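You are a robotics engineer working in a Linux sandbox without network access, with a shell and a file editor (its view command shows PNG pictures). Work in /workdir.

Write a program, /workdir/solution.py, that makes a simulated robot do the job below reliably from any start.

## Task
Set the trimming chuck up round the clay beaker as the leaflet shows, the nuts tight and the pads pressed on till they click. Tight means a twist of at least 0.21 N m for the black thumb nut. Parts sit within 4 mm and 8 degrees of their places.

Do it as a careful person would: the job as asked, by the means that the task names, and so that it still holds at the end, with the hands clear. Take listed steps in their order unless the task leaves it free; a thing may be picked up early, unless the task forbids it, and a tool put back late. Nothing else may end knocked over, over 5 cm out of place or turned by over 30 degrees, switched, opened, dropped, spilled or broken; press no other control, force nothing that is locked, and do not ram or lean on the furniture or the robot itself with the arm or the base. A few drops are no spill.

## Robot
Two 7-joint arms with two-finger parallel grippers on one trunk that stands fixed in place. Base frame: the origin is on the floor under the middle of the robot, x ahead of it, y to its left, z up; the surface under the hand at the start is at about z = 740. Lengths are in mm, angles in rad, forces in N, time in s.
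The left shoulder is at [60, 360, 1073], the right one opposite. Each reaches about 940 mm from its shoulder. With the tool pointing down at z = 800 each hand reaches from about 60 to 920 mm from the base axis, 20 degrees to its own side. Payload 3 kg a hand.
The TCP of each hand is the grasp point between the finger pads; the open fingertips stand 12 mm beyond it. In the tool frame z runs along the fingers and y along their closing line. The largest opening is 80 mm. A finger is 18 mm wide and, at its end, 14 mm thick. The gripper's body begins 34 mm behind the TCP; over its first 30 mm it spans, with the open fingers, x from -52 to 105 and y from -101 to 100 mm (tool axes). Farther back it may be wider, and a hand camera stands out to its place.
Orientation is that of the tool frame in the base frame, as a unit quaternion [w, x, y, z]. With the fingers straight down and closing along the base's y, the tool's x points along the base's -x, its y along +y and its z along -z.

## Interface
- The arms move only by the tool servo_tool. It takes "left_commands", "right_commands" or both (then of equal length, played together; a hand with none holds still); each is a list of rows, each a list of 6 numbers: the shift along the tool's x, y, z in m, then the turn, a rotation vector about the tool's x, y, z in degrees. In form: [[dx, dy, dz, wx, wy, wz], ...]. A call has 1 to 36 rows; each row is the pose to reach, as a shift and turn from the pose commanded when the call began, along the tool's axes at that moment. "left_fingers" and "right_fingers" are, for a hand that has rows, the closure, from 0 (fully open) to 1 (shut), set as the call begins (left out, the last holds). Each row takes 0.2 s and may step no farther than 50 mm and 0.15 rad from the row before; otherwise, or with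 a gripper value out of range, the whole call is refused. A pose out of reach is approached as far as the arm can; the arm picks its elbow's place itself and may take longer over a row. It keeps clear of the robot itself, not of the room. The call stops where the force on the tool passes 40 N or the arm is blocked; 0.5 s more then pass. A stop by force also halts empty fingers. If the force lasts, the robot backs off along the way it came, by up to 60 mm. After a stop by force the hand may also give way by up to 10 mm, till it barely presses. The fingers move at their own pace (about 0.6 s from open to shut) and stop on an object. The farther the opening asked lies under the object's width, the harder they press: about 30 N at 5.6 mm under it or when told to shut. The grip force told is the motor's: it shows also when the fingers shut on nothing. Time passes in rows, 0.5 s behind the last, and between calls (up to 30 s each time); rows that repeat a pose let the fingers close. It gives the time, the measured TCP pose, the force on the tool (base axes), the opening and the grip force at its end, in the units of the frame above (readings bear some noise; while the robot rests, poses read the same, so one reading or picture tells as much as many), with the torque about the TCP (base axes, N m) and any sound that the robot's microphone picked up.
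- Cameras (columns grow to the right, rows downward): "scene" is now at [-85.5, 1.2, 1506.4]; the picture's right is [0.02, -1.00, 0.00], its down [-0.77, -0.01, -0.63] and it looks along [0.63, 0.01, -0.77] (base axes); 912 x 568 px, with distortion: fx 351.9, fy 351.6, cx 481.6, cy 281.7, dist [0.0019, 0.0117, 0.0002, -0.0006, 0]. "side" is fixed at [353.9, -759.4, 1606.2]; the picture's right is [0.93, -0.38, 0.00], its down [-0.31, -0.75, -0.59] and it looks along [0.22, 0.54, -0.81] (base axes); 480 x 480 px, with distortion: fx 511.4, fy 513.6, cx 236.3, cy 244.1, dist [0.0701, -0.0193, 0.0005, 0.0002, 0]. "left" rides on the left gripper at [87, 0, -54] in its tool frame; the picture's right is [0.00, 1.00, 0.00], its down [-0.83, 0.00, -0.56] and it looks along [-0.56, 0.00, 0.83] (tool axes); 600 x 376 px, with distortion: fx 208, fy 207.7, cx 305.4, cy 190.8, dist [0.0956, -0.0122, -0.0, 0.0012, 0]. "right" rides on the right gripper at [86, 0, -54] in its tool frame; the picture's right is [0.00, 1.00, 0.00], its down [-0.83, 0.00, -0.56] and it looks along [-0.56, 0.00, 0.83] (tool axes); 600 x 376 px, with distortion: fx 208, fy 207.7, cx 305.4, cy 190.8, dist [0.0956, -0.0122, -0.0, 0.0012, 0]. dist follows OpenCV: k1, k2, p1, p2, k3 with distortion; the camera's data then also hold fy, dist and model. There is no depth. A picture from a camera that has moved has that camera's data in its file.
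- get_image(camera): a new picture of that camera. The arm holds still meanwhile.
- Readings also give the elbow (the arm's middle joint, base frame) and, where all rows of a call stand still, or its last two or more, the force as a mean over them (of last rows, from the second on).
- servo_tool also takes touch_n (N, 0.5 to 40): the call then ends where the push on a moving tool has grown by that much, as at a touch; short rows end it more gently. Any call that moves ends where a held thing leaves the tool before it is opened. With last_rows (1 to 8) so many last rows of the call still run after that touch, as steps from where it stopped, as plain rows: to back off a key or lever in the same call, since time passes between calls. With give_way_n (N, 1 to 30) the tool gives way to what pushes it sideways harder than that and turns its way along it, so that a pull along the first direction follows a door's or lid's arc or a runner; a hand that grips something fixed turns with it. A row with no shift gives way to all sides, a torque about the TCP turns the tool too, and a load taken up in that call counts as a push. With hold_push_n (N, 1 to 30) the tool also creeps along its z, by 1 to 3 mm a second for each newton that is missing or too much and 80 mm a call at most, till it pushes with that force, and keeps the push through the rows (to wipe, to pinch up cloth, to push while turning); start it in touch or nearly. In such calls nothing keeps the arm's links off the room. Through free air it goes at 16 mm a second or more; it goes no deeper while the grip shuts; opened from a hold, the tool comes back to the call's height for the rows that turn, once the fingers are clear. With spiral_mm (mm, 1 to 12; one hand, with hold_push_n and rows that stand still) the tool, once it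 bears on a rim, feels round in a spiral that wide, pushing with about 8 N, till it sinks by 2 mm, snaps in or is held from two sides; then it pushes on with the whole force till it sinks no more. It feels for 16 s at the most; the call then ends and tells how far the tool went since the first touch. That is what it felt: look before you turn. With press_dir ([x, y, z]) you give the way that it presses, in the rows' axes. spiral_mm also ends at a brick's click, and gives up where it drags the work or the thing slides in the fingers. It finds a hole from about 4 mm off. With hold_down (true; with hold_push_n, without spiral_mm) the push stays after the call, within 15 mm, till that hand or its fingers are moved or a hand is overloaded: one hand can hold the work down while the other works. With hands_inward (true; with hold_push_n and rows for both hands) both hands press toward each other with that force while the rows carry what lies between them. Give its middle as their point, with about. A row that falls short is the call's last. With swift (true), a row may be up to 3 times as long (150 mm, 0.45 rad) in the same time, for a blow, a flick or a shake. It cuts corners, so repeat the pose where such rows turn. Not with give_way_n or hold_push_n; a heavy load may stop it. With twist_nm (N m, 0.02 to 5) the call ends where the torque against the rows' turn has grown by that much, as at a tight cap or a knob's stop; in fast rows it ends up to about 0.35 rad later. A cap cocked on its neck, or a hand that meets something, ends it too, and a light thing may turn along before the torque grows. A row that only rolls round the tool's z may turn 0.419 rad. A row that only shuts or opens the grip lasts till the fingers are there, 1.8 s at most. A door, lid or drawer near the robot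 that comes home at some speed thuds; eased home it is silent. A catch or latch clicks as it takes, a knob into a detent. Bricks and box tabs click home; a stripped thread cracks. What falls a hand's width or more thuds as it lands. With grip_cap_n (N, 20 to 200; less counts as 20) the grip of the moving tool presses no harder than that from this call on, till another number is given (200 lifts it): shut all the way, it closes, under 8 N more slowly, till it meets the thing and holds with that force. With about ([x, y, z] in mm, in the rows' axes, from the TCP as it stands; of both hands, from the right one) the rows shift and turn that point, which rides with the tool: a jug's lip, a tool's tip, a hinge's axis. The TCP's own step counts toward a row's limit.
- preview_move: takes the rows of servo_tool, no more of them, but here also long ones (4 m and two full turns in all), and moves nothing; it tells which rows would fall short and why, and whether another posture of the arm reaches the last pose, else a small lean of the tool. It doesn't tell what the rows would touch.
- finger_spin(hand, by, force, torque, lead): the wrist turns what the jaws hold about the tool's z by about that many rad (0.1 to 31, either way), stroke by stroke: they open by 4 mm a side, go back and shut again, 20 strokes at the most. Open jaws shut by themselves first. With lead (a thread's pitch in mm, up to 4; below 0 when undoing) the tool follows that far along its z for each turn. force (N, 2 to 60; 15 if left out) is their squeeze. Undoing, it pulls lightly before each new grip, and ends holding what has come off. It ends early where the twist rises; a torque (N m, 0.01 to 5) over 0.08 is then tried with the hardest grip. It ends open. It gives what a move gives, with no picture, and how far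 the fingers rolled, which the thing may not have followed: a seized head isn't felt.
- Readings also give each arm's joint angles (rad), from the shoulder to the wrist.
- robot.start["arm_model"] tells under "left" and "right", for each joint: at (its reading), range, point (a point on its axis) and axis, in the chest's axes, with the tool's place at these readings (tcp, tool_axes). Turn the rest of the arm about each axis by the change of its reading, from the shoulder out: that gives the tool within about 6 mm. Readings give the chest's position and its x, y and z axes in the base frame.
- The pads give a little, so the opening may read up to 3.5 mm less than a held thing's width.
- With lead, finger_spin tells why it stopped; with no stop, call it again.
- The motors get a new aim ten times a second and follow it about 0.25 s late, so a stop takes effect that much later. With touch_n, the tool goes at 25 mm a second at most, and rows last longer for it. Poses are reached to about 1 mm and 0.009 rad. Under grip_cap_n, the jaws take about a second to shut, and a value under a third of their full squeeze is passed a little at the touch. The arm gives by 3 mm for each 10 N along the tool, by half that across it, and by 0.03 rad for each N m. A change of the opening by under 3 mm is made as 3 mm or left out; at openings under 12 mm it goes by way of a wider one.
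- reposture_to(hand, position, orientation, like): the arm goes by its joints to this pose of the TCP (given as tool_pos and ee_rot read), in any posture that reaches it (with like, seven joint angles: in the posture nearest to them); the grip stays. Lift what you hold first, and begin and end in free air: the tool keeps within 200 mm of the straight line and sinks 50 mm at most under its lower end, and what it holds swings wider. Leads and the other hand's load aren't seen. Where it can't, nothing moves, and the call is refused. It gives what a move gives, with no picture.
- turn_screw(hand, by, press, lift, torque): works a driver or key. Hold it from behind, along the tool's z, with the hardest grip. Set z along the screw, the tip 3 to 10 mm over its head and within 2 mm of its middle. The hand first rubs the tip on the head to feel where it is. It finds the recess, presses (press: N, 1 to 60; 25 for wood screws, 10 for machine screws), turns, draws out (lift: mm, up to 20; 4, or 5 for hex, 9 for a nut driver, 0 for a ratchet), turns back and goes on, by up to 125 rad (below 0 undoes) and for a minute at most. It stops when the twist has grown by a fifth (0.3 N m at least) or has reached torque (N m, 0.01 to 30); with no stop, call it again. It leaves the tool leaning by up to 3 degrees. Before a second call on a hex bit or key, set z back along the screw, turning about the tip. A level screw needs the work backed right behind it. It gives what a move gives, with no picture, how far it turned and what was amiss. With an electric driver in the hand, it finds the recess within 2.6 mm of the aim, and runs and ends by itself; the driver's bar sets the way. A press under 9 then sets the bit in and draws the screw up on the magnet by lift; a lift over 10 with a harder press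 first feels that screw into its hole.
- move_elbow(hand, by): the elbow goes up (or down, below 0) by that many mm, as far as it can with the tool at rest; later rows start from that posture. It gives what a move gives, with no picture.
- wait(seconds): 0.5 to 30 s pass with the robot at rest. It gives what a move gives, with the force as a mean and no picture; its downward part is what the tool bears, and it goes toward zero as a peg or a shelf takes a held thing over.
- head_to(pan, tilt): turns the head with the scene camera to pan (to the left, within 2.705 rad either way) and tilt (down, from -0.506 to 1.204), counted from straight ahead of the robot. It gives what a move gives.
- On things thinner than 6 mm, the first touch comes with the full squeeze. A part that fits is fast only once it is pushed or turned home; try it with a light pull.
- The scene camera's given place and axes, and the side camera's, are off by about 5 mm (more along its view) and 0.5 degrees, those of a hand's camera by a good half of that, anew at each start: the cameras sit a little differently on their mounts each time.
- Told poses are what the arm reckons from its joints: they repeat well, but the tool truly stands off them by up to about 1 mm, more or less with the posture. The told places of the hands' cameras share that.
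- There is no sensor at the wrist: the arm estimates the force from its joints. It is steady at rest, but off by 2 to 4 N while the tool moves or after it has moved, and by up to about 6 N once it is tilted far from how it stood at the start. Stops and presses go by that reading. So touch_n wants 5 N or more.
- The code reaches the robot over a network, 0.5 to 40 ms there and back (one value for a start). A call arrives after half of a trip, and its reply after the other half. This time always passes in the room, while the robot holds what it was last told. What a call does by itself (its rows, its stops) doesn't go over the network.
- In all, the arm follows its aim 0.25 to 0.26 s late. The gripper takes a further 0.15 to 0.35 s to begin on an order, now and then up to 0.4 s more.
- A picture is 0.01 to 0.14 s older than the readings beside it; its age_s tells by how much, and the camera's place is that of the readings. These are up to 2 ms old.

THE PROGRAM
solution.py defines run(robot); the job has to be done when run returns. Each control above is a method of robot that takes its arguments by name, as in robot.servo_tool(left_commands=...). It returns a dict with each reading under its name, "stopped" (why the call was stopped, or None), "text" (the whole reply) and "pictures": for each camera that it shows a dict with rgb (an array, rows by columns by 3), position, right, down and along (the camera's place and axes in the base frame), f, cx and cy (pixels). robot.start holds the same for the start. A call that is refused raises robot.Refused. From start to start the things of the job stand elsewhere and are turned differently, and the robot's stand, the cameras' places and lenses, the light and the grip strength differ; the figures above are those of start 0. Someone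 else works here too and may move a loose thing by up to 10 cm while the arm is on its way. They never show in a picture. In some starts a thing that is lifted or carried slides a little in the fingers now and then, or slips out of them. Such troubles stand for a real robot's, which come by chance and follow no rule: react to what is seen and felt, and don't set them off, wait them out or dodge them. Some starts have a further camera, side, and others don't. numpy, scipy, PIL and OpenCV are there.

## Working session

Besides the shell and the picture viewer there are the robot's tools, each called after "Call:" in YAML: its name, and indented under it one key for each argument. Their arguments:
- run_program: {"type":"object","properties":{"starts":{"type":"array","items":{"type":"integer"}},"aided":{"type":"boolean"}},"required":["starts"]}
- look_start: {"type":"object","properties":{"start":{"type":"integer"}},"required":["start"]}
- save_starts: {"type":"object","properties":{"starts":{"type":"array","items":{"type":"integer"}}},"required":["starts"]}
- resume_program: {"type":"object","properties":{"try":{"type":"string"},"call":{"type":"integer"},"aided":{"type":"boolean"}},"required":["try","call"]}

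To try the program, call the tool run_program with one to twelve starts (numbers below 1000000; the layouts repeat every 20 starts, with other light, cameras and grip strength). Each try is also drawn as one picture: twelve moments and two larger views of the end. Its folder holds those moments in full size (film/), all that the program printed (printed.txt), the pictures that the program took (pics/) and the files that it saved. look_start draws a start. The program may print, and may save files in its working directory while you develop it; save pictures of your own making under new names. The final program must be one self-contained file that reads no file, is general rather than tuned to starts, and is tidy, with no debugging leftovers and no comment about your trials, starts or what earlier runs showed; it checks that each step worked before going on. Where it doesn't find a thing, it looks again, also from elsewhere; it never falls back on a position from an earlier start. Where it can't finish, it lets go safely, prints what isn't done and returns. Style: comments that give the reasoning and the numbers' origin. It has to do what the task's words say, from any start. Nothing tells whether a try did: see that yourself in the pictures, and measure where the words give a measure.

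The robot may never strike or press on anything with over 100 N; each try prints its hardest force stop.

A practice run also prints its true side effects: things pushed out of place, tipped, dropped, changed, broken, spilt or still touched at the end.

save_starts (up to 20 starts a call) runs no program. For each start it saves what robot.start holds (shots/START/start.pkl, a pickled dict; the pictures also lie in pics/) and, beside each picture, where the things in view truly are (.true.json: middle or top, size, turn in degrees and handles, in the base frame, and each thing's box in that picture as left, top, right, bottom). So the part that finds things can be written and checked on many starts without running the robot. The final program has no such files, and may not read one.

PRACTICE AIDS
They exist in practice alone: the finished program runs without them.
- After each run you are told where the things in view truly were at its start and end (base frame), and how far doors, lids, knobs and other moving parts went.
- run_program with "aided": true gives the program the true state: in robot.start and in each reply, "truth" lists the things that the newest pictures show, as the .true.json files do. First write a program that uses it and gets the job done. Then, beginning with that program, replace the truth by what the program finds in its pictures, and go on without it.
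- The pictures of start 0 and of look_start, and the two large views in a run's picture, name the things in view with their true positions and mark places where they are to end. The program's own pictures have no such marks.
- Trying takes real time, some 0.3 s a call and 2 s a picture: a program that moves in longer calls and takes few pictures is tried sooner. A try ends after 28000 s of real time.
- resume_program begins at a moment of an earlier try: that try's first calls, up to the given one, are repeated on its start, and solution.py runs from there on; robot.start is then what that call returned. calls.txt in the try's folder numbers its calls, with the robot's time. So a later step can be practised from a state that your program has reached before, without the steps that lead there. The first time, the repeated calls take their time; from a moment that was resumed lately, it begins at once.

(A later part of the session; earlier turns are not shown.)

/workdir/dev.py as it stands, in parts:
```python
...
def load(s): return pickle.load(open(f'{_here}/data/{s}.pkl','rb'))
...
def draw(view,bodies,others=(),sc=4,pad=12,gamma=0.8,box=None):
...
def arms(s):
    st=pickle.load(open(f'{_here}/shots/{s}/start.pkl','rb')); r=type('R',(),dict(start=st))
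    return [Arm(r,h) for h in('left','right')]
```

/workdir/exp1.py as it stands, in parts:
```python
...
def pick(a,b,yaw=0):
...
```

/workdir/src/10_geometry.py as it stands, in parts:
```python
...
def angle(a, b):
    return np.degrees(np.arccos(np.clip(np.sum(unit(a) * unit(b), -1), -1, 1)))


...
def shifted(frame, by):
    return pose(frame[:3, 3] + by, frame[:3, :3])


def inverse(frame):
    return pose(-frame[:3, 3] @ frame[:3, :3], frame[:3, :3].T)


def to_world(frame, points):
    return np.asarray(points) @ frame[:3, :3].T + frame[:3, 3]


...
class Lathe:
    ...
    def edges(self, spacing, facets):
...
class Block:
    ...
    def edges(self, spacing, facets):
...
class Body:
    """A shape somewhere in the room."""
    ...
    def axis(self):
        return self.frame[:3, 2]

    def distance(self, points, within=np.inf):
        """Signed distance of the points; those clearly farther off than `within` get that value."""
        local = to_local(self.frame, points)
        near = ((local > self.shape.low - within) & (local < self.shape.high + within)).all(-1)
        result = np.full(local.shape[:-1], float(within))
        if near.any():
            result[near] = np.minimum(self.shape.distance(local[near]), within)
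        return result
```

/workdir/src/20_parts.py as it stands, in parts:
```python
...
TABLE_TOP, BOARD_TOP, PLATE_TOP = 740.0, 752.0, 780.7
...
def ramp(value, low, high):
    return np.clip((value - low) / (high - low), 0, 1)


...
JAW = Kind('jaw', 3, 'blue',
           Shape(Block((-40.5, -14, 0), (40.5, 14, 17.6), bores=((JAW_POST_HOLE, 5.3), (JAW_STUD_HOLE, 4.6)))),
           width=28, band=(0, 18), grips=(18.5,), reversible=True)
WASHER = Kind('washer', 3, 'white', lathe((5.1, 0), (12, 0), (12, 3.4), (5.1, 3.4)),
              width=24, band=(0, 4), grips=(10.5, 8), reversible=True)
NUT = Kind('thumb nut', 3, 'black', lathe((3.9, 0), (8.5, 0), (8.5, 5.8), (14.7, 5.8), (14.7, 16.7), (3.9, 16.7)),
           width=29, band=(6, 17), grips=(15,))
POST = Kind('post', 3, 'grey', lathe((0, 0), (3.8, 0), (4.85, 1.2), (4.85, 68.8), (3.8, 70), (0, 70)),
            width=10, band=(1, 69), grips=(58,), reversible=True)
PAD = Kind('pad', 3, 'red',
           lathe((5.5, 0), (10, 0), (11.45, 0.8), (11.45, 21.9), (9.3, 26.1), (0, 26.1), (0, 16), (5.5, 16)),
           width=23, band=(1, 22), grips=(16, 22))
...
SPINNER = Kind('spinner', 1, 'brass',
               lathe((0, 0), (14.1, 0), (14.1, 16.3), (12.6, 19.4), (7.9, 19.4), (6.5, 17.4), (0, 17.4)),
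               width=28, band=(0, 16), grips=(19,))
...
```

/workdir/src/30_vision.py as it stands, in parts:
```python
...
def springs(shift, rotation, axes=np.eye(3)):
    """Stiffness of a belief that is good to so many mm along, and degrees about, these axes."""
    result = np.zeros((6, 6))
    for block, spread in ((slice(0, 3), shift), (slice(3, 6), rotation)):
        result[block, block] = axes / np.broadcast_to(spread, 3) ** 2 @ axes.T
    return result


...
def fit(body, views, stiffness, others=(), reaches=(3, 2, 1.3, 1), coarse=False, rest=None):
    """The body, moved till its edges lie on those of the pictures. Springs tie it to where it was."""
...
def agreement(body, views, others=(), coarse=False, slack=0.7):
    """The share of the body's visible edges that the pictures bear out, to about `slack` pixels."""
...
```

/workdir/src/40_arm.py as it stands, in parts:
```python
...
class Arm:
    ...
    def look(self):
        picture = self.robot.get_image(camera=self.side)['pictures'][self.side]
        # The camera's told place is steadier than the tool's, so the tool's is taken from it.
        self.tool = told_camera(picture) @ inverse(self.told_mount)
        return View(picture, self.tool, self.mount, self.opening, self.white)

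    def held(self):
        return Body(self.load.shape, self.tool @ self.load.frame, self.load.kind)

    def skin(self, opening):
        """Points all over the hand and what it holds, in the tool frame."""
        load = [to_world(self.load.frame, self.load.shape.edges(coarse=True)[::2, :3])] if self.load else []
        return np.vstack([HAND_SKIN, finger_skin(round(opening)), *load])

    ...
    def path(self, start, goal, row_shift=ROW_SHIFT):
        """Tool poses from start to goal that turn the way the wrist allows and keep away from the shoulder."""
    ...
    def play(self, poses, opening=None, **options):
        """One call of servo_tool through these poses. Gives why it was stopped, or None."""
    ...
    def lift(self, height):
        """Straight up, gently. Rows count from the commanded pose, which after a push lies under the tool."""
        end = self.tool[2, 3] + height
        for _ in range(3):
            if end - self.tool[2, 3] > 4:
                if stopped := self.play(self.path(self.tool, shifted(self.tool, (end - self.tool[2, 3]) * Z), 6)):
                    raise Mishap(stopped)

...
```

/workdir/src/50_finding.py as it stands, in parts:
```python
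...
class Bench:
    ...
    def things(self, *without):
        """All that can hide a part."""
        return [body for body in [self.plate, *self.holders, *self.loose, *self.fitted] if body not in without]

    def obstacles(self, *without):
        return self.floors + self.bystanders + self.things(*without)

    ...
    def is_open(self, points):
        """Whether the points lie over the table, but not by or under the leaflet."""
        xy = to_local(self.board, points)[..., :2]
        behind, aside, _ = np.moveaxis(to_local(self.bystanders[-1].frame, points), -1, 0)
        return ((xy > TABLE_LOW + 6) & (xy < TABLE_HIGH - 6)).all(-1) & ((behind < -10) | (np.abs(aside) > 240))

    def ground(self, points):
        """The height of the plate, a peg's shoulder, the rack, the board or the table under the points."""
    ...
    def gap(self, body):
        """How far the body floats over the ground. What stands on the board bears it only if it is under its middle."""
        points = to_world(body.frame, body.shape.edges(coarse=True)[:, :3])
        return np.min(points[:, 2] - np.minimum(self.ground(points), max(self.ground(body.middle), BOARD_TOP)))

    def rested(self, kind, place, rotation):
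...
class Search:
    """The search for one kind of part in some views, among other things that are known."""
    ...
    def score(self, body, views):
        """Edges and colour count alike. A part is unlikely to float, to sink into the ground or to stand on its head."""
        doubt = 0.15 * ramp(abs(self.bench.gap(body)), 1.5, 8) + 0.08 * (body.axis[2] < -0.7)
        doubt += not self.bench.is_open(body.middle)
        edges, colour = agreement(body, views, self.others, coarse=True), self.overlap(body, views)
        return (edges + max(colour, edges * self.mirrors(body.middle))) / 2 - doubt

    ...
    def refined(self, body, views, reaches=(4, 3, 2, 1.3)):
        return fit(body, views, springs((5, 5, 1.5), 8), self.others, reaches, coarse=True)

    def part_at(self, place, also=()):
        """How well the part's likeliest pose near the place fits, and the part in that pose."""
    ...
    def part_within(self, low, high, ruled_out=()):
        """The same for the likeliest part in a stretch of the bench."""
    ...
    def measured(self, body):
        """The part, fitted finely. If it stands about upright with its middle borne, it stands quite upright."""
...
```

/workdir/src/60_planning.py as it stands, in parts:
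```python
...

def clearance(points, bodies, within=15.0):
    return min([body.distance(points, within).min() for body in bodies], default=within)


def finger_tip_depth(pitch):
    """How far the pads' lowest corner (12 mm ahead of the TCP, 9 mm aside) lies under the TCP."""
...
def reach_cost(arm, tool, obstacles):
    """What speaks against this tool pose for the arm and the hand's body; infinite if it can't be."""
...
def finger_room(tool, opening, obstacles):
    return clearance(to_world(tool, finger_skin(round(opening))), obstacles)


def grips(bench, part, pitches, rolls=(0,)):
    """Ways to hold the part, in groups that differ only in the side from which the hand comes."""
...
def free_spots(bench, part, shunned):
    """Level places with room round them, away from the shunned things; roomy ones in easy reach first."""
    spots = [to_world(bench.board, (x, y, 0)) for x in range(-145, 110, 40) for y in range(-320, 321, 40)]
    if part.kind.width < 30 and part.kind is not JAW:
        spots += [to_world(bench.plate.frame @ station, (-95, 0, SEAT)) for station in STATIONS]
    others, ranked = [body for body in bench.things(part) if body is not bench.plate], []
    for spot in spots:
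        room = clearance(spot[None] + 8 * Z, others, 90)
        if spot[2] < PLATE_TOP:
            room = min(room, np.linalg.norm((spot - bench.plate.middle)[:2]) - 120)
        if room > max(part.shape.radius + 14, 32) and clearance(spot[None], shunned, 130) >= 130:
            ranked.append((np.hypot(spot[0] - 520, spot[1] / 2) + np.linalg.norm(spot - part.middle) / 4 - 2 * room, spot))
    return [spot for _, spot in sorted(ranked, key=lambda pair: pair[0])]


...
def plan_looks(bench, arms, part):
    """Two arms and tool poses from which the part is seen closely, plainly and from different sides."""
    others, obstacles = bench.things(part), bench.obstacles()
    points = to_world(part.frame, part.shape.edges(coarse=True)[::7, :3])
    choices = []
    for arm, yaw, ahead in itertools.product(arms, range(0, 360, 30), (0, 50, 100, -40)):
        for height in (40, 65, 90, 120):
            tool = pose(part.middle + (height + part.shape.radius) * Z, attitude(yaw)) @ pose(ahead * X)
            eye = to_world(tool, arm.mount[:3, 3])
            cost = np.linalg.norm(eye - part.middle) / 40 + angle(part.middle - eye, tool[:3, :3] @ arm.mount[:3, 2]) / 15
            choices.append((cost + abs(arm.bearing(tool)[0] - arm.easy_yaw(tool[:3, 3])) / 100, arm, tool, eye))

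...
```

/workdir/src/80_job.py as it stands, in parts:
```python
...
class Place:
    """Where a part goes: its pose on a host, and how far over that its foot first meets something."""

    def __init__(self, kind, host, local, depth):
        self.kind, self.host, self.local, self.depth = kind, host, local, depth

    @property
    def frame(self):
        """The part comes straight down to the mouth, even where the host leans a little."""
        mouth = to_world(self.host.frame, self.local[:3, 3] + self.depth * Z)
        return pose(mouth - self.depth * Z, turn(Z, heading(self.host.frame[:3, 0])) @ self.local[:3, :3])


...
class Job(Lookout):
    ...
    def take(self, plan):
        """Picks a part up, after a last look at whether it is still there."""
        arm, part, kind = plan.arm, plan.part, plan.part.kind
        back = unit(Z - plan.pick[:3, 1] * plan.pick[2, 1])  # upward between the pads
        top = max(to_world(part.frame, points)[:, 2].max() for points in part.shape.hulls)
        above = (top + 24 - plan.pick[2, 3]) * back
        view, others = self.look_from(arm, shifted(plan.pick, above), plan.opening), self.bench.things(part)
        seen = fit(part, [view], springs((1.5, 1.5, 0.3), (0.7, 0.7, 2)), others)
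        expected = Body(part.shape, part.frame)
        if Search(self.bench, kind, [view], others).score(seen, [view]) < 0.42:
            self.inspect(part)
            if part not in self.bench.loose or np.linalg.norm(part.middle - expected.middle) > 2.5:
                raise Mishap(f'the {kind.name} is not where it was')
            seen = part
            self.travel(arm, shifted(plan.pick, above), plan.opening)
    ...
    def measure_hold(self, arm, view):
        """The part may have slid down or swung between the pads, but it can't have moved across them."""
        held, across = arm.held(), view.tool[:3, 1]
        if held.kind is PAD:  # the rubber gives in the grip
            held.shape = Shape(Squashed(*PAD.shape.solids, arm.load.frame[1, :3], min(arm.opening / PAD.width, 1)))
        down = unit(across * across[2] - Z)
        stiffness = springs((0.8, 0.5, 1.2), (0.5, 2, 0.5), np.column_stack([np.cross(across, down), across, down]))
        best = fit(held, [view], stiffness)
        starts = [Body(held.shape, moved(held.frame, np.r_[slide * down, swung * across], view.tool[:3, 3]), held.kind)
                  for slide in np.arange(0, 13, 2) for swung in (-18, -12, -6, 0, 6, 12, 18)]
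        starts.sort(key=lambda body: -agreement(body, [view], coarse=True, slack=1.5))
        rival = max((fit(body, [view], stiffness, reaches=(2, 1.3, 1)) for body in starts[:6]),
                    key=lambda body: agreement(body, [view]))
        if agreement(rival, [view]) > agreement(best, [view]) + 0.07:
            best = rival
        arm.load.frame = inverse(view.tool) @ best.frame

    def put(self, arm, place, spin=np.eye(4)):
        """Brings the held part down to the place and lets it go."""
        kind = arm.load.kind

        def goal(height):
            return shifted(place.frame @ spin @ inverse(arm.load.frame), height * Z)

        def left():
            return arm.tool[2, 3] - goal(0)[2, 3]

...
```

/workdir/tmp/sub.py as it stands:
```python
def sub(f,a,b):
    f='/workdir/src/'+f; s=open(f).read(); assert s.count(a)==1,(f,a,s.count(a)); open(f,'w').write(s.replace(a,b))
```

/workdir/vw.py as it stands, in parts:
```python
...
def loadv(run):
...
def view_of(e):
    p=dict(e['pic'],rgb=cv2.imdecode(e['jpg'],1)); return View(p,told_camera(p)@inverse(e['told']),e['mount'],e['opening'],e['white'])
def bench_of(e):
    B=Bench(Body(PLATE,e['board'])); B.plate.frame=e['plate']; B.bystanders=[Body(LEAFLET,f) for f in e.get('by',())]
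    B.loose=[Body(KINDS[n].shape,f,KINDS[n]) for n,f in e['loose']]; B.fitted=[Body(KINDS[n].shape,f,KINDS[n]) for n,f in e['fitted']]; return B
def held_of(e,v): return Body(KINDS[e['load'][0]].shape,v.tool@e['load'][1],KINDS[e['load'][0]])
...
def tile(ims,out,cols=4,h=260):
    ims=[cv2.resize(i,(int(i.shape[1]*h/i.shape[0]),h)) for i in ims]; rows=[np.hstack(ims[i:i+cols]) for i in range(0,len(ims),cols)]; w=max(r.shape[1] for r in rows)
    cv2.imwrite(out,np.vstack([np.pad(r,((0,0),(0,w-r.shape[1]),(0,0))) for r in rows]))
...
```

```bash
cd /workdir && cat rep.py; grep -n "post does not go home" runs/024_start48/log.txt | head -2; n=$(grep -n "post does not go home" runs/024_start48/log.txt | head -1 | cut -d: -f1); sed -n "$((n-75)),$((n+40))p" runs/024_start48/log.txt | grep -v "\. pic" | cut -c1-210
```

```text
# compact anomaly report of run logs
import sys,glob,re,numpy as np
for pat in sys.argv[1:]:
  for d in sorted(glob.glob(f'runs/{pat}*')):
    try: L=open(d+'/log.txt').read().split('\n')
    except FileNotFoundError: print(d,'no log'); continue
    print('==',d); last=''; st=[]; insp={}; snap=[]; conf={}
    for i,l in enumerate(L):
        n=l[:4].strip(); t=l[4:].strip()
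        if t.startswith('> take '): last=t[7:].split(' at ')[0]+' '+re.search(r'lean.* b \d+',t).group(0)
        if t.startswith('!!') and not L[i-1][4:].strip().startswith('!!'): print(' ',n,last,t[:200])
        if t.startswith('> lay_down'): print(' ',n,t[:130])
        if t.startswith('hold'):
            v=np.array(re.search(r'\[(.*?)\]',t).group(1).split(),float); a=float(re.search(r' a([\d.]+)',t).group(1)); m=re.search(r'truth \[(.*?)\] tilt ([\d.]+)/(\d+)',t)
            e=np.array(m.group(1).split(),float)-(.7,0,-.5) if m else np.zeros(3)
            if np.linalg.norm(v[:3])>1.8 or np.linalg.norm(v[3:])>3 or a<.42 or np.linalg.norm(e)>2 or m and abs(float(m.group(2))-float(m.group(3)))>3: print(' ',n,last,t)
        if t.startswith('chuck'):
            v=np.array(re.search(r'\[(.*?)\]',t).group(1).split(),float); a=min(map(float,re.findall(r' a([\d.]+)',t)))
            if np.linalg.norm(v[:3])>2 or a<.38: print(' ',n,last,t)
        if 'spiral' in t: print(' ',n,last,'spiral',t[t.find("['"):][:120])
        elif 'stopped in' in t and 'twist_nm' not in t: print(' ',n,last,t[:230])
        if 'heard' in t:
            if 'snap' in t: snap.append(re.search(r"hold_push_n': (\d+)",t).group(1) if 'hold_push' in t else '?')
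            else: print(' ',n,last,t[t.find("['"):][:100])
        if t.startswith('strokes'): st.append(t[8:].replace(' nut z ','@'))
        m=re.match(r'= (0\.\d+|-0\.\d+) ([a-z ]+)\[',t)
        if m: insp.setdefault(m.group(2),[]).append(float(m.group(1)))
        m=re.match(r'= ([a-z ]+)\[.*? (0\.\d+)@',t)
        if m: conf.setdefault(m.group(1),[]).append(float(m.group(2)))
    print('  nuts',*st,'snap',*snap,'| insp',*[f'{k[-4:]}{min(v):.2f}' for k,v in insp.items() if min(v)<.6],'| conf',*[f'{k[-4:]}{min(v):.2f}' for k,v in conf.items() if min(v)<.5],'| elbow',sum('move_' in l and '. ' in l[:14] for l in L))
1375:1137   !! Mishap('the post does not go home')
1376:1137  !! Mishap('the post does not go home')
1083   . servo r 7 t1702 [ 705.1 -114.   886.3] F [ 0.1 -1.3 -1.9] Tz0.05 w21.9 y44.92 {'right_fingers': 0.72} 
1084   . servo r 4 t1703 [ 705.5 -115.5  846.6] F [-0.8 -0.4 -0.8] Tz-0.10 w21.9 y45.03  
1085   . servo r 2 t1704 [ 705.2 -115.8  846.8] F [-0.5 -0.4 -0.7] Tz-0.07 w21.9 y45.03  
1086   last look 0.60 post[ 704.7 -115.3  787. ] t0
1087   . servo r 2 t1705 [ 705.3 -114.9  839.8] F [ 0.6 -0.5  0.2] Tz0.02 w21.9 y45.03  
1088   . servo r 6 t1707 [ 705.1 -115.8  810.2] F [-1.1  0.2 -1.1] Tz-0.05 w21.9 y45.03 {'touch_n': 9} 
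1089   . servo r 2 t1708 [ 704. -115.  810.] F [-0.5 -0.2 -1.3] Tz-0.06 w21.9 y45.03  
1090   . servo r 1 t1709 [ 704.2 -115.1  810. ] F [-0.3 -0.4 -0.2] Tz0.01 w9.9 y45.03 {'grip_cap_n': 200, 'right_fingers': 1.0} 
1091   . servo r 5 t1711 [ 704.  -115.1  835.7] F [-1.9 -1.6 -2.1] Tz-0.05 w9.9 y45.03  
1091  > put right post@[593.7  38.8 782.2] 
1092   . servo r 4 t1712 [ 704.8 -115.7  925.6] F [-0.4 -0.3 -3.1] Tz-0.05 w9.9 y45.03  
1093   . servo r 5 t1714 [594.2  38.2 926.6] F [-0.5 -2.1 -1.8] Tz-0.08 w9.9 y44.52  
1094   . servo r 5 t1715 [593.   39.2 874.6] F [-2.2  0.4  0.2] Tz0.02 w9.9 y44.41  
1095   . servo r 1 t1716 [593.1  39.2 874.7] F [-2.1  0.4  0.1] Tz0.02 w9.9 y44.41  
1096   chuck plate [-0.5 -0.3 -0.   0.  -0.  -0. ] a0.67 jaw [-0.5 -0.1 -0.1  0.  -0.  -0.6] a0.58
1096   hold [ 0.   0.1  0.  -0.1 -0.1 -0. ] a0.54 
1097   . servo r 3 t1717 [593.8  39.1 861.7] F [-1.4 -0.4 -0.5] Tz-0.08 w9.9 y44.41  
1098   . servo r 1 t1718 [593.8  39.1 861.9] F [-1.4 -0.3 -0.5] Tz-0.08 w9.9 y44.41  
1099   chuck plate [ 0.2  0.3 -0.1  0.  -0.  -0.1] a0.64 jaw [ 0.1  0.3 -0.1  0.  -0.   0. ] a0.58
1099   hold [ 2.3 -0.1 -0.   0.2  4.6 -0. ] a0.63 
1100   . servo r 1 t1719 [593.6  38.8 862.1] F [-0.1  0.5 -0.8] Tz-0.11 w9.9 y43.95  
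1101   . servo r 1 t1720 [593.8  38.7 862.2] F [-0.1  0.4 -0.8] Tz-0.13 w9.9 y43.95  
1102   chuck plate [-0.1 -0.2 -0.1  0.  -0.   0.1] a0.60 jaw [-0.1 -0.2 -0.1  0.  -0.  -0.3] a0.59
1102   hold [ 2.2 -0.1 -0.2  0.1  4.2 -0. ] a0.62 
1103   . servo r 1 t1721 [595.   40.1 861.9] F [-0.3 -0.1 -0.6] Tz-0.13 w9.9 y43.58  
1104   . servo r 2 t1722 [593.8  38.9 861.5] F [ 0.5  0.5 -0.8] Tz-0.08 w9.9 y43.57  
1105   . servo r 18 t1726 [594.4  39.5 858. ] F [-2.8 -0.5  6. ] Tz-0.06 w9.9 y43.57 {'hold_push_n': 7} 
1106   . servo r 16 t1730 [594.4  39.6 858. ] F [-2.9 -2.8  7.5] Tz-0.12 w9.9 y44.02 {'hold_push_n': 7} 
1107   . servo r 35 t1747 [595.6  41.9 857.6] F [-3.3  0.2  6.9] Tz-0.03 w9.9 y42.58 {'hold_push_n': 8, 'spiral_mm': 3} ['the right tool went since the first touch: [1.1, 2.4, -0.2]']
1108   . servo r 2 t1748 [596.3  41.  861.4] F [-0.5 -1.6 -1.3] Tz-0.02 w9.9 y43.56  
1109   . servo r 1 t1748 [596.3  41.1 866.6] F [-1.2 -1.3 -2.5] Tz-0.15 w9.9 y43.56  
1110   . servo r 1 t1749 [596.3  41.1 866.3] F [-1.2 -1.2 -2.6] Tz-0.14 w9.9 y43.56  
1111   chuck plate [-0.   0.1 -0.1  0.  -0.   0. ] a0.61 jaw [-0.1  0.2 -0.1  0.  -0.   0.1] a0.60
1111   hold [ 0.1 -0.   0.4 -0.1  0.4  0. ] a0.52 
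1112   . servo r 1 t1750 [594.1  39.5 863.2] F [-0.3  0.1 -0.5] Tz-0.02 w9.9 y43.60  
1113   . servo r 1 t1751 [594.1  39.6 863.1] F [-0.3  0.  -0.7] Tz-0.03 w9.9 y43.60  
1114   chuck plate [ 0.1 -0.1  0.   0.  -0.   0.1] a0.60 jaw [ 0.  -0.1  0.   0.  -0.1 -0.3] a0.58
1114   hold [ 0.9 -0.   7.5  0.  -0.4 -0. ] a0.58 
1115   . servo r 2 t1752 [594.3  38.9 869.8] F [-0.4 -1.1 -2. ] Tz-0.07 w9.9 y43.56  
1116   . servo r 1 t1753 [594.2  38.9 870.1] F [-0.4 -1.1 -2.1] Tz-0.06 w9.9 y43.56  
1117   chuck plate [-0. -0. -0.  0. -0. -0.] a0.62 jaw [ 0.1 -0.  -0.   0.  -0.   0.2] a0.58
1117   hold [-0.2 -0.  -0.2 -0.1  0.   0. ] a0.46 
1118   . servo r 2 t1754 [594.   38.9 869.2] F [-0.3 -0.9 -0.7] Tz-0.08 w9.9 y43.56  
1119   . servo r 18 t1758 [594.9  39.9 857.5] F [ 0.1 -1.6  7.3] Tz-0.03 w9.9 y43.56 {'hold_push_n': 7} 
1120   . servo r 12 t1762 [594.8  40.  857.5] F [-0.3 -2.3  6.6] Tz-0.08 w9.9 y43.55 {'hold_push_n': 7} 
1121   . servo r 35 t1778 [594.7  36.8 857.3] F [1.7 1.3 5.7] Tz-0.15 w9.9 y42.57 {'hold_push_n': 8, 'spiral_mm': 3} ['the right tool went since the first touch: [0.0, -3.0, -0.2]']
1122   . servo r 3 t1779 [593.3  36.  869.2] F [-1.  -0.6 -1.2] Tz-0.22 w9.9 y43.55  
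1123   . servo r 1 t1780 [593.3  35.7 874.5] F [-0.8 -0.6 -1. ] Tz-0.23 w9.9 y43.55  
1124   . servo r 1 t1781 [593.4  35.7 874.4] F [-0.9 -0.5 -0.9] Tz-0.25 w9.9 y43.55  
1125   chuck plate [-0.1  0.1 -0.1  0.  -0.  -0. ] a0.62 jaw [-0.2  0.3 -0.1  0.  -0.  -0.3] a0.53
1125   hold [ -6.    0.1   2.2   0.1 -10.8  -0. ] a0.52 
1126   . servo r 2 t1782 [593.7  39.  872.5] F [-0.1  0.   0.1] Tz-0.13 w9.9 y43.57  
1127   . servo r 1 t1783 [593.9  38.8 872.5] F [-0.1  0.1  0.1] Tz-0.14 w9.9 y43.57  
1128   chuck plate [ 0.  -0.1  0.1  0.  -0.  -0.1] a0.67 jaw [-0.5  0.2  0.   0.  -0.  -0.7] a0.57
1128   hold [ 3.6 -0.  -0.3  0.1  6.  -0. ] a0.47 
1129   . servo r 1 t1784 [595.4  39.6 870.5] F [-0.7 -0.9 -1.6] Tz-0.13 w9.9 y42.25  
1130   . servo r 1 t1785 [595.2  39.8 870.5] F [-0.6 -1.3 -1.3] Tz-0.11 w9.9 y42.25  
1131   chuck plate [-0.   0.  -0.   0.  -0.   0.1] a0.64 jaw [-0.1  0.2 -0.   0.  -0.  -0.4] a0.54
1131   hold [ 0.1 -0.   0.1 -0.1 -0.5  0. ] a0.52 
1132   . servo r 2 t1786 [594.2  39.5 871.3] F [-0.7 -1.2 -0.7] Tz-0.15 w9.9 y42.25  
1133   . servo r 18 t1790 [594.4  40.  857.6] F [ 0.6 -1.1  7. ] Tz-0.24 w9.9 y42.24 {'hold_push_n': 7} 
1134   . servo r 11 t1793 [594.5  40.2 857.6] F [ 1.2 -2.   5.6] Tz-0.24 w9.9 y42.24 {'hold_push_n': 7} 
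1135   . servo r 35 t1810 [594.   42.6 857.4] F [-2.2 -0.8  6. ] Tz-0.12 w9.9 y42.87 {'hold_push_n': 8, 'spiral_mm': 3} ['the right tool went since the first touch: [-0.6, 2.4, 0.0]']
1136   . servo r 4 t1811 [594.4  42.  871. ] F [-0.3 -0.6 -3.1] Tz-0.19 w9.9 y41.99  
1137   . servo r 1 t1812 [594.1  42.  876.1] F [-1.  -0.9 -3.2] Tz-0.28 w9.9 y41.99  
1137   !! Mishap('the post does not go home')
1137  !! Mishap('the post does not go home')
1137 > lay_down right post at [593.3  41.3 843.4] cost 0.7 lean 3 b 3 open 9.9 to [519.5  75.2 782. ]
1137  > put right post@[519.5  75.2 782. ]
1138   . servo r 3 t1813 [594.   41.8 935.6] F [-1.7 -0.5 -1.1] Tz-0.19 w9.9 y41.88  
1139   . servo r 3 t1814 [520.5  75.7 935.5] F [ 0.5 -1.1 -1.8] Tz-0.27 w9.9 y44.93  
1140   . servo r 6 t1816 [519.6  76.7 865.9] F [-0.6 -0.7 -0.6] Tz-0.03 w9.9 y45.08  
1141   . servo r 1 t1817 [519.3  76.6 866. ] F [-0.7 -0.9 -0.2] Tz-0.03 w9.9 y45.08  
1142   chuck plate [ 0.4 -0.2 -0.1  0.  -0.  -0.1] a0.61
1142   hold [ -6.6   0.2   0.3  -0.2 -11.8  -0. ] a0.51 
1143   . servo r 3 t1818 [520.3  75.6 854.2] F [ 0.7 -0.4 -1.9] Tz-0.01 w9.9 y45.03  
1144   . servo r 1 t1819 [520.6  75.6 854.3] F [ 0.7 -0.5 -2. ] Tz-0.04 w9.9 y45.05  
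1145   chuck plate [-0.1  0.3  0.  -0.  -0.   0.1] a0.63
1145   hold [ 0.1  0.  -0.3 -0.1  0.3 -0. ] a0.58 
1146   . servo r 2 t1820 [520.6  75.9 852. ] F [-0.2 -0.9 -1.4] Tz0.02 w9.9 y44.91  
1147   . servo r 8 t1822 [521.   76.6 839.6] F [ 0.  -0.8  6.3] Tz0.13 w9.9 y44.92 {'hold_push_n': 7} 
1148   . servo r 1 t1824 [521.   76.6 839.5] F [ 0.3  0.5 -1.5] Tz0.12 w17.9 y44.91 {'right_fingers': 0.78} 
1149   . servo r 6 t1826 [520.4  76.6 866. ] F [ 0.  -0.7 -0.8] Tz-0.11 w17.9 y44.91  
1149  > inspect post[519.5  75.2 817. ] t0
1150   . servo r 1 t1826 [520.5  76.3 885. ] F [-0.2  0.2 -2.4] Tz-0.10 w17.9 y44.91  
1151   . servo r 18 t1831 [ 379.2 -579.4 1053.5] F [-0.3  0.2 -0.4] Tz-0.19 w17.9 y0.23  
1152   . servo l 14 t1834 [519.8  75.4 890.6] F [ 0.7 -0.2 -0.2] Tz-0.13 w80.0 y-90.16 {'left_fingers': 0.0} 
1153   . servo l 2 t1835 [520.2  75.7 891. ] F [ 1.3  0.1 -0.3] Tz-0.12 w80.0 y-90.00  
1155   . servo l 12 t1838 [519.8  74.9 892.3] F [0.1 0.3 1.7] Tz-0.10 w80.0 y0.34 {'left_fingers': 0.0} 
1156   . servo l 2 t1839 [519.6  74.8 892.1] F [0.3 0.1 1.2] Tz-0.10 w80.0 y0.00  
1157   = 0.12 post[519.5  75.2 817. ] t0
1157 > take_stock
1158  . servo l 4 t1841 [535.7 192.6 954.2] F [ 0.2 -1.5 -0.1] Tz-0.08 w80.0 y0.09 {'left_fingers': 0.0} 
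1159  . servo l 2 t1842 [535.6 192.7 953.8] F [ 0.1 -1.4 -0.1] Tz-0.15 w80.0 y0.09  
1161  . servo l 6 t1844 [667.8 372.5 951.8] F [ 0.4 -0.2 -0.4] Tz-0.08 w80.0 y-0.07 {'left_fingers': 0.0} 
1162  . servo l 2 t1845 [667.9 372.5 951.7] F [ 0.4 -0.2 -0.3] Tz-0.07 w80.0 y-0.11  
1164  . servo l 4 t1846 [536.9 452.4 953.4] F [ 1.  -1.8  0. ] Tz-0.22 w80.0 y-0.09 {'left_fingers': 0.0} 
1165  . servo l 2 t1847 [536.9 452.5 952.4] F [0.3 0.2 0.4] Tz-0.07 w80.0 y-0.11  
1167  . servo l 6 t1849 [ 379.6  580.  1049.8] F [-0.1 -1.5 -0.8] Tz-0.12 w80.0 y-0.11  
```

```bash
cd /workdir && export OMP_NUM_THREADS=1 OPENBLAS_NUM_THREADS=1 && cat > tmp/h1.py <<'EOF'
import sys; sys.path.insert(0,'/workdir')
from vw import *
V=loadv('024_start48'); ims=[]
for n in (1096,1099,1102,1111,1114,1125,1142):
    e=V[n]; v=view_of(e); h=held_of(V[1096],v); ims.append(draw(v,[h],sc=3,box=(270,110,345,270)))
tile(ims,'tmp/a.png',cols=7,h=480)
EOF
python tmp/h1.py; python rep.py 015 018 024 | grep "==\|hold " | cut -c1-130 | awk '/==/{h=$0;next}{if(h){print h;h=""}print}'
```

```text
== runs/015_start0
  269 left cone lean 0 b 0 hold [-0.5 -0.  -0.8 -0.  -0.2 -0. ] a0.60 truth [-0.1 -1.9  0.6] tilt 0.4/0
  397 right washer lean 5 b 5 hold [-0.1 -0.   0.   0.   0.3  0. ] a0.40 truth [ 0.3  0.7 -0.5] tilt 0.6/0
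  1004 left beaker lean 60 b 30 hold [-0.  0. -0.  0. -0.  0.] a0.75 truth [ 0.7 -1.6  1.4] tilt 0.3/1
== runs/015_start1
  1030 left beaker lean 0 b 0 hold [-0.7  0.2  2.6 -0.4  0.1  0. ] a0.63 truth [-0.4 -0.9 -0.3] tilt 0.1/0
== runs/015_start12
  930 left pad lean 0 b 0 hold [-0.4 -0.1  2.5  0.   1.6 -0. ] a0.57 truth [ 0.1 -0.  -0.3] tilt 1.8/1
  1054 right spinner lean 0 b 0 hold [-0.1  0.   0.2 -0.  -0.4  0. ] a0.65 truth [-0.9  1.2 -0.6] tilt 0.5/0
== runs/015_start13
  233 left cone lean 0 b 0 hold [ 0.4  0.  -0.7  0.1 -0.4 -0. ] a0.46 truth [-0.8  0.6  1. ] tilt 0.8/0
== runs/015_start7
  345 left jaw lean 10 b 10 hold [ 0.9 -0.   1.1  0.1  4.2 -0. ] a0.84 truth [ 0.2 -1.1  0.4] tilt 3.7/3
  1278 left beaker lean 50 b 40 hold [-1.7 -0.3  1.9  0.2 -3.2 -0.2] a0.61 truth [-0.6 -1.2  0.3] tilt 3.2/3
  1281 left beaker lean 50 b 40 hold [ 0.2  0.  -0.2  0.1 -0.4 -0.1] a0.59 truth [-0.7 -1.1  1. ] tilt 0.3/0
== runs/018_start22
  350 left jaw lean 5 b 5 hold [-0.6 -0.1  4.3  0.1 -0.8  0.1] a0.87
== runs/018_start24
  1097 right spinner lean 0 b 0 hold [-0.2  0.   3.4 -0.   0.2  0. ] a0.65
== runs/018_start26
  833 right thumb nut lean 20 b 70 hold [ 0.3 -0.   0.5 -0.  -0.3  0. ] a0.39
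  836 right thumb nut lean 20 b 70 hold [ 0.2  0.  -0.1  0.  -0.3 -0. ] a0.36
  859 right thumb nut lean 30 b 60 hold [ 1.3 -0.   1.   0.  12.3  0. ] a0.58
  1130 right post lean 0 b 0 hold [-0.1 -0.1 11.6  0.   0.  -0. ] a0.66
== runs/018_start31
  232 left cone lean 5 b 5 hold [ -0.4   0.1  10.1  -0.  -11.2  -0. ] a0.16
  235 left cone lean 5 b 5 hold [-0.9 -0.   9.6 -0.1 18.8 -0. ] a0.27
  238 left cone lean 5 b 5 hold [-0.  -0.1 12.1 -0.  -0.2 -0. ] a0.68
== runs/024_start41
  282 left jaw lean 16 b 5 hold [-1.2 -0.   2.9 -0.  -0.9  0. ] a0.83
== runs/024_start47
  1037 right pad lean 51 b 40 hold [ 0.6 -0.  -0.1  0.   3.2 -0. ] a0.62
== runs/024_start48
  1099 right post lean 0 b 0 hold [ 2.3 -0.1 -0.   0.2  4.6 -0. ] a0.63
  1102 right post lean 0 b 0 hold [ 2.2 -0.1 -0.2  0.1  4.2 -0. ] a0.62
  1114 right post lean 0 b 0 hold [ 0.9 -0.   7.5  0.  -0.4 -0. ] a0.58
  1125 right post lean 0 b 0 hold [ -6.    0.1   2.2   0.1 -10.8  -0. ] a0.52
  1128 right post lean 0 b 0 hold [ 3.6 -0.  -0.3  0.1  6.  -0. ] a0.47
  1142 right post lean 0 b 0 hold [ -6.6   0.2   0.3  -0.2 -11.8  -0. ] a0.51
== runs/024_start49
  262 left jaw lean 0 b 0 hold [-0.2 -0.   2.7 -0.  -0.1  0.2] a0.87
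  388 right washer lean 5 b 5 hold [-0.5  0.1  3.3 -0.  -0.6 -0. ] a0.50
== runs/024_start53
  315 left jaw lean 23 b 15 hold [ 0.7  0.   1.2 -0.1  4.2 -0.2] a0.78
  915 right pad lean 10 b 10 hold [ 0.9 -0.   2.2  0.   0.1  0. ] a0.62
  950 left beaker lean 59 b 30 hold [-1.3 -0.2  1.5  0.1 -1.5 -0. ] a0.71
== runs/024_start54
  764 right thumb nut lean 20 b 70 hold [-0.2 -0.   0.1  0.  -0.3 -0. ] a0.37
  767 right thumb nut lean 20 b 70 hold [-0.   0.1  0.1 -0.   0.5  0. ] a0.33
== runs/024_start59
  341 left cork mat lean 5 b 5 hold [-1.4 -0.1 -1.5  0.2 -7.7  0. ] a0.56
```

View /workdir/tmp/a.png

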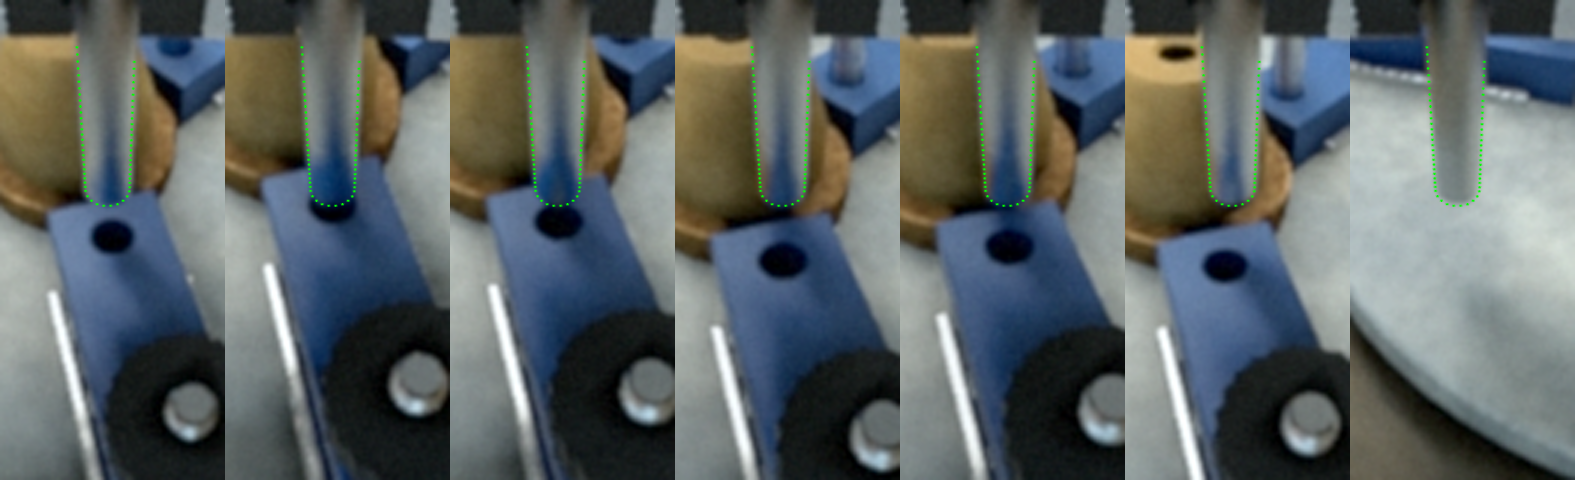

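```bash
cd /workdir && export OMP_NUM_THREADS=1 OPENBLAS_NUM_THREADS=1 && cat > tmp/h2.py <<'EOF'
import sys; sys.path.insert(0,'/workdir')
from vw import *
for s,ns in ((48,(1099,1102,1114)),(41,(282,)),(49,(262,388)),(53,(315,915,950)),(59,(341,))):
    V=loadv(f'024_start{s}'); K=list(V)
    for n in ns:
        i=K.index(n); old,new=V[1096 if s==48 else n],V[K[i+1]]
        print(s,n,[[round(agreement(held_of(e,v),[v]),2) for e in (old,new)] for v in [view_of(V[k]) for k in ((n,1096,1111,1125) if s==48 else (n,K[i+1]))]])
V=loadv('024_start48'); e=V[max(V)]; B=bench_of(e); v=view_of(e); A=arms(8)
p=[b for b in B.loose if b.kind is POST][0]; print(p.middle,p.axis)
K=list(V); tile([draw(view_of(V[k]),[p],sc=-500,pad=60) for k in K[-2:]],'tmp/a.png',cols=2,h=400)
for base,group in grips(B,p,range(-90,91,10)):
    for a in A:
        r=[(round(finger_room(t,16,B.things(p)),1),round(reach_cost(a,t,B.obstacles()),1),round(angle(t[:3,2],-Z))) for _,t in group]
        if r: print(round(base,1),a.side,r)
EOF
python tmp/h2.py | sed 's/np.float64//g'; grep "inspect\|= 0" runs/024_start48/log.txt | tail -8
```

```text
48 1099 [[(0.53), (0.63)], [(0.55), (0.57)], [(0.59), (0.56)], [(0.58), (0.53)]]
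48 1102 [[(0.53), (0.62)], [(0.55), (0.52)], [(0.59), (0.5)], [(0.58), (0.44)]]
48 1114 [[(0.58), (0.58)], [(0.55), (0.49)], [(0.59), (0.48)], [(0.58), (0.43)]]
41 282 [[(0.15), (0.83)], [(0.17), (0.83)]]
49 262 [[(0.18), (0.87)], [(0.17), (0.87)]]
49 388 [[(0.19), (0.5)], [(0.17), (0.53)]]
53 315 [[(0.28), (0.78)], [(0.25), (0.77)]]
53 915 [[(0.15), (0.34)], [(0.12), (0.57)]]
53 950 [[(0.26), (0.71)], [(0.24), (0.71)]]
59 341 [[(0.19), (0.56)], [(0.2), (0.59)]]
[589.91  68.81 786.9 ] [0.05 1.   0.04]
3.1 left [((-8.7), inf, 58)]
3.1 right [((-8.7), inf, 58)]
3.1 left [((-8.7), inf, 58)]
3.1 right [((-8.7), inf, 58)]
5.5 left [((-8.2), inf, 48)]
5.5 right [((-8.2), inf, 48)]
5.5 left [((-8.2), inf, 48)]
5.5 right [((-8.2), inf, 48)]
8.7 left [((-8.8), inf, 38)]
8.7 right [((-8.8), inf, 38)]
8.7 left [((-8.8), inf, 38)]
8.7 right [((-8.8), inf, 38)]
12.5 left [((-8.8), inf, 28)]
12.5 right [((-8.8), inf, 28)]
12.5 left [((-8.8), inf, 28)]
12.5 right [((-8.8), inf, 28)]
17.0 left [((-8.5), inf, 18)]
17.0 right [((-8.5), inf, 18)]
17.0 left [((-8.5), inf, 18)]
17.0 right [((-8.5), inf, 18)]
22.1 left [((-9.0), inf, 8)]
22.1 right [((-9.0), inf, 8)]
22.1 left [((-9.0), inf, 8)]
22.1 right [((-9.0), inf, 8)]
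28.0 left [((-8.5), inf, 2)]
28.0 right [((-8.5), inf, 2)]
28.0 left [((-8.5), inf, 2)]
28.0 right [((-8.5), inf, 2)]
1149  > inspect post[519.5  75.2 817. ] t0
1157   = 0.12 post[519.5  75.2 817. ] t0
1177  > inspect post[557.  110.8 786.2] t90 0.43
1187   = 0.38 post[557.  110.8 786.2] t90
1207  > inspect post[620.6  73.9 786.7] t87 0.43
1217   = 0.26 post[620.6  73.9 786.7] t87
1237  > inspect post[589.9  68.8 786.9] t88 0.39
1246   = 0.39 post[590.   68.8 786.8] t89
```

View /workdir/tmp/a.png

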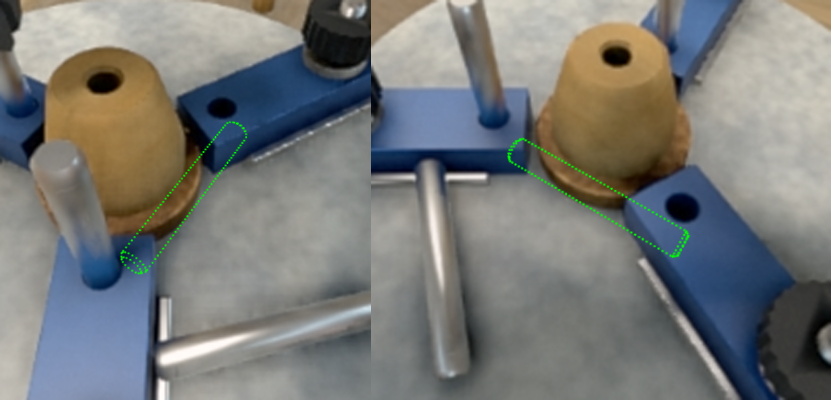

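```bash
cd /workdir && export OMP_NUM_THREADS=1 OPENBLAS_NUM_THREADS=1 && python - <<'EOF'
import sys; sys.path.insert(0,'tmp')
from sub import sub
f='50_finding.py'
sub(f,'''        """Edges and colour count alike. A part is unlikely to float, to sink into the ground or to stand on its head."""
''','''        """Edges and colour count alike. A part is unlikely to float, to sink into things or to stand on its head."""
''')
sub(f,'''        doubt += not self.bench.is_open(body.middle)
''','''        doubt += 0.3 * ramp(-clearance(body.skin, [self.bench.plate, *self.bench.fitted], 1), 2, 6)
        doubt += not self.bench.is_open(body.middle)
''')
sub(f,'''        points = to_world(body.frame, body.shape.edges(coarse=True)[:, :3])
        return np.min(points[:, 2] - np.minimum(self.ground(points), max(self.ground(body.middle), BOARD_TOP)))
''','''        points = body.skin
        return np.min(points[:, 2] - np.minimum(self.ground(points), max(self.ground(body.middle), BOARD_TOP)))
''')
sub('10_geometry.py','''    def distance(self, points, within=np.inf):''','''    @property
    def skin(self):
        return to_world(self.frame, self.shape.edges(coarse=True)[:, :3])

    def distance(self, points, within=np.inf):''')
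open('src/10_geometry.py','a').write('''

def clearance(points, bodies, within=15.0):
    return min([body.distance(points, within).min() for body in bodies], default=within)
''')
sub('60_planning.py','''def clearance(points, bodies, within=15.0):
    return min([body.distance(points, within).min() for body in bodies], default=within)


''','')
sub('60_planning.py',"points = to_world(part.frame, part.shape.edges(coarse=True)[::7, :3])","points = part.skin[::7]")
sub('40_arm.py',"[to_world(self.load.frame, self.load.shape.edges(coarse=True)[::2, :3])]","[self.load.skin[::2]]")
sub('80_job.py','''        top = max(to_world(part.frame, points)[:, 2].max() for points in part.shape.hulls)
        above = (top + 24 - plan.pick[2, 3]) * back
''','''        above = (part.skin[:, 2].max() + 24 - plan.pick[2, 3]) * back
''')
sub(f,'''        return fit(body, views, springs((5, 5, 1.5), 8), self.others, reaches, coarse=True)
''','''        body = fit(body, views, springs((5, 5, 1.5), 8), self.others, reaches, coarse=True)
        if self.kind is POST and abs(body.axis[2]) < 0.5:  # its long sides fit anywhere along it
            slid = [Body(body.shape, shifted(body.frame, way * body.axis), POST) for way in range(-24, 25, 3)]
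            body = fit(max(slid, key=lambda body: self.score(body, views)), views, springs(2, 4), self.others, (2, 1.3), True)
        return body
''')
f='80_job.py'
sub(f,'''            best = rival
        arm.load.frame = inverse(view.tool) @ best.frame
''','''            best = rival
        holds = arm.load.frame, inverse(view.tool) @ best.frame
        if np.linalg.norm((best.frame - held.frame)[:3, 3]) > 1:
            # An edge behind the part may pass for its own, so such a change must show against another background too.
            arm.lift(10)
            arm.play([arm.tool])
            view = arm.look()
            before, after = (agreement(Body(held.shape, view.tool @ hold), [view]) for hold in holds)
            if after < before + 0.05:
                return
        arm.load.frame = holds[1]
''')
sub('60_planning.py',"if part.kind.width < 30 and part.kind is not JAW:","if part.kind in (WASHER, NUT, PAD, SPINNER):")
EOF
cat > tmp/h3.py <<'EOF'
import sys; sys.path.insert(0,'/workdir')
from vw import *
V=loadv('024_start48'); K=list(V); B=bench_of(V[[k for k in K if k>1157][0]]); c=np.array([545,100,790]); ims=[]
for a,b in ((1157,1177),(1187,1207),(1217,1237)):
    S=Search(B,POST,[view_of(V[k]) for k in K if a<k<=b],B.things()); t=time.time()
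    sc,p=S.part_within(B.board[:2, 3] + (-225, -520), B.board[:2, 3] + (200, 560)); print(f'{time.time()-t:.0f}s {sc:.2f}',p.middle-c,p.axis)
    if a==1157: p0=p
for a,b in ((1149,1157),(1177,1187),(1207,1217),(1237,1246)):
    vs=[view_of(V[k]) for k in K if a<k<=b]; S=Search(B,POST,vs,B.things()); sc,p=S.part_at(p0.middle,[p0]); p=S.measured(p); print(f'{sc:.2f}',p.middle-c,p.axis)
    ims+=[draw(v,[p],sc=-300,pad=15) for v in vs]
tile(ims,'tmp/a.png',cols=4,h=200)
EOF
python tmp/h3.py
```

```text
46s 0.50 [ 0.34 -1.52 -3.67] [ 0.68  0.73 -0.04]
45s 0.40 [-2.08 -0.15 -4.13] [ 0.62  0.78 -0.  ]
51s 0.48 [-0.45 -2.47 -3.92] [0.72 0.69 0.02]
0.32 [ 0.74 -0.45 -3.38] [0.66 0.75 0.06]
0.37 [ 1.55 -1.02 -2.19] [0.67 0.74 0.04]
0.38 [ 1.   -1.53 -2.59] [-0.67 -0.74  0.05]
0.39 [ 0.27 -2.96 -2.91] [-0.68 -0.73  0.06]
```

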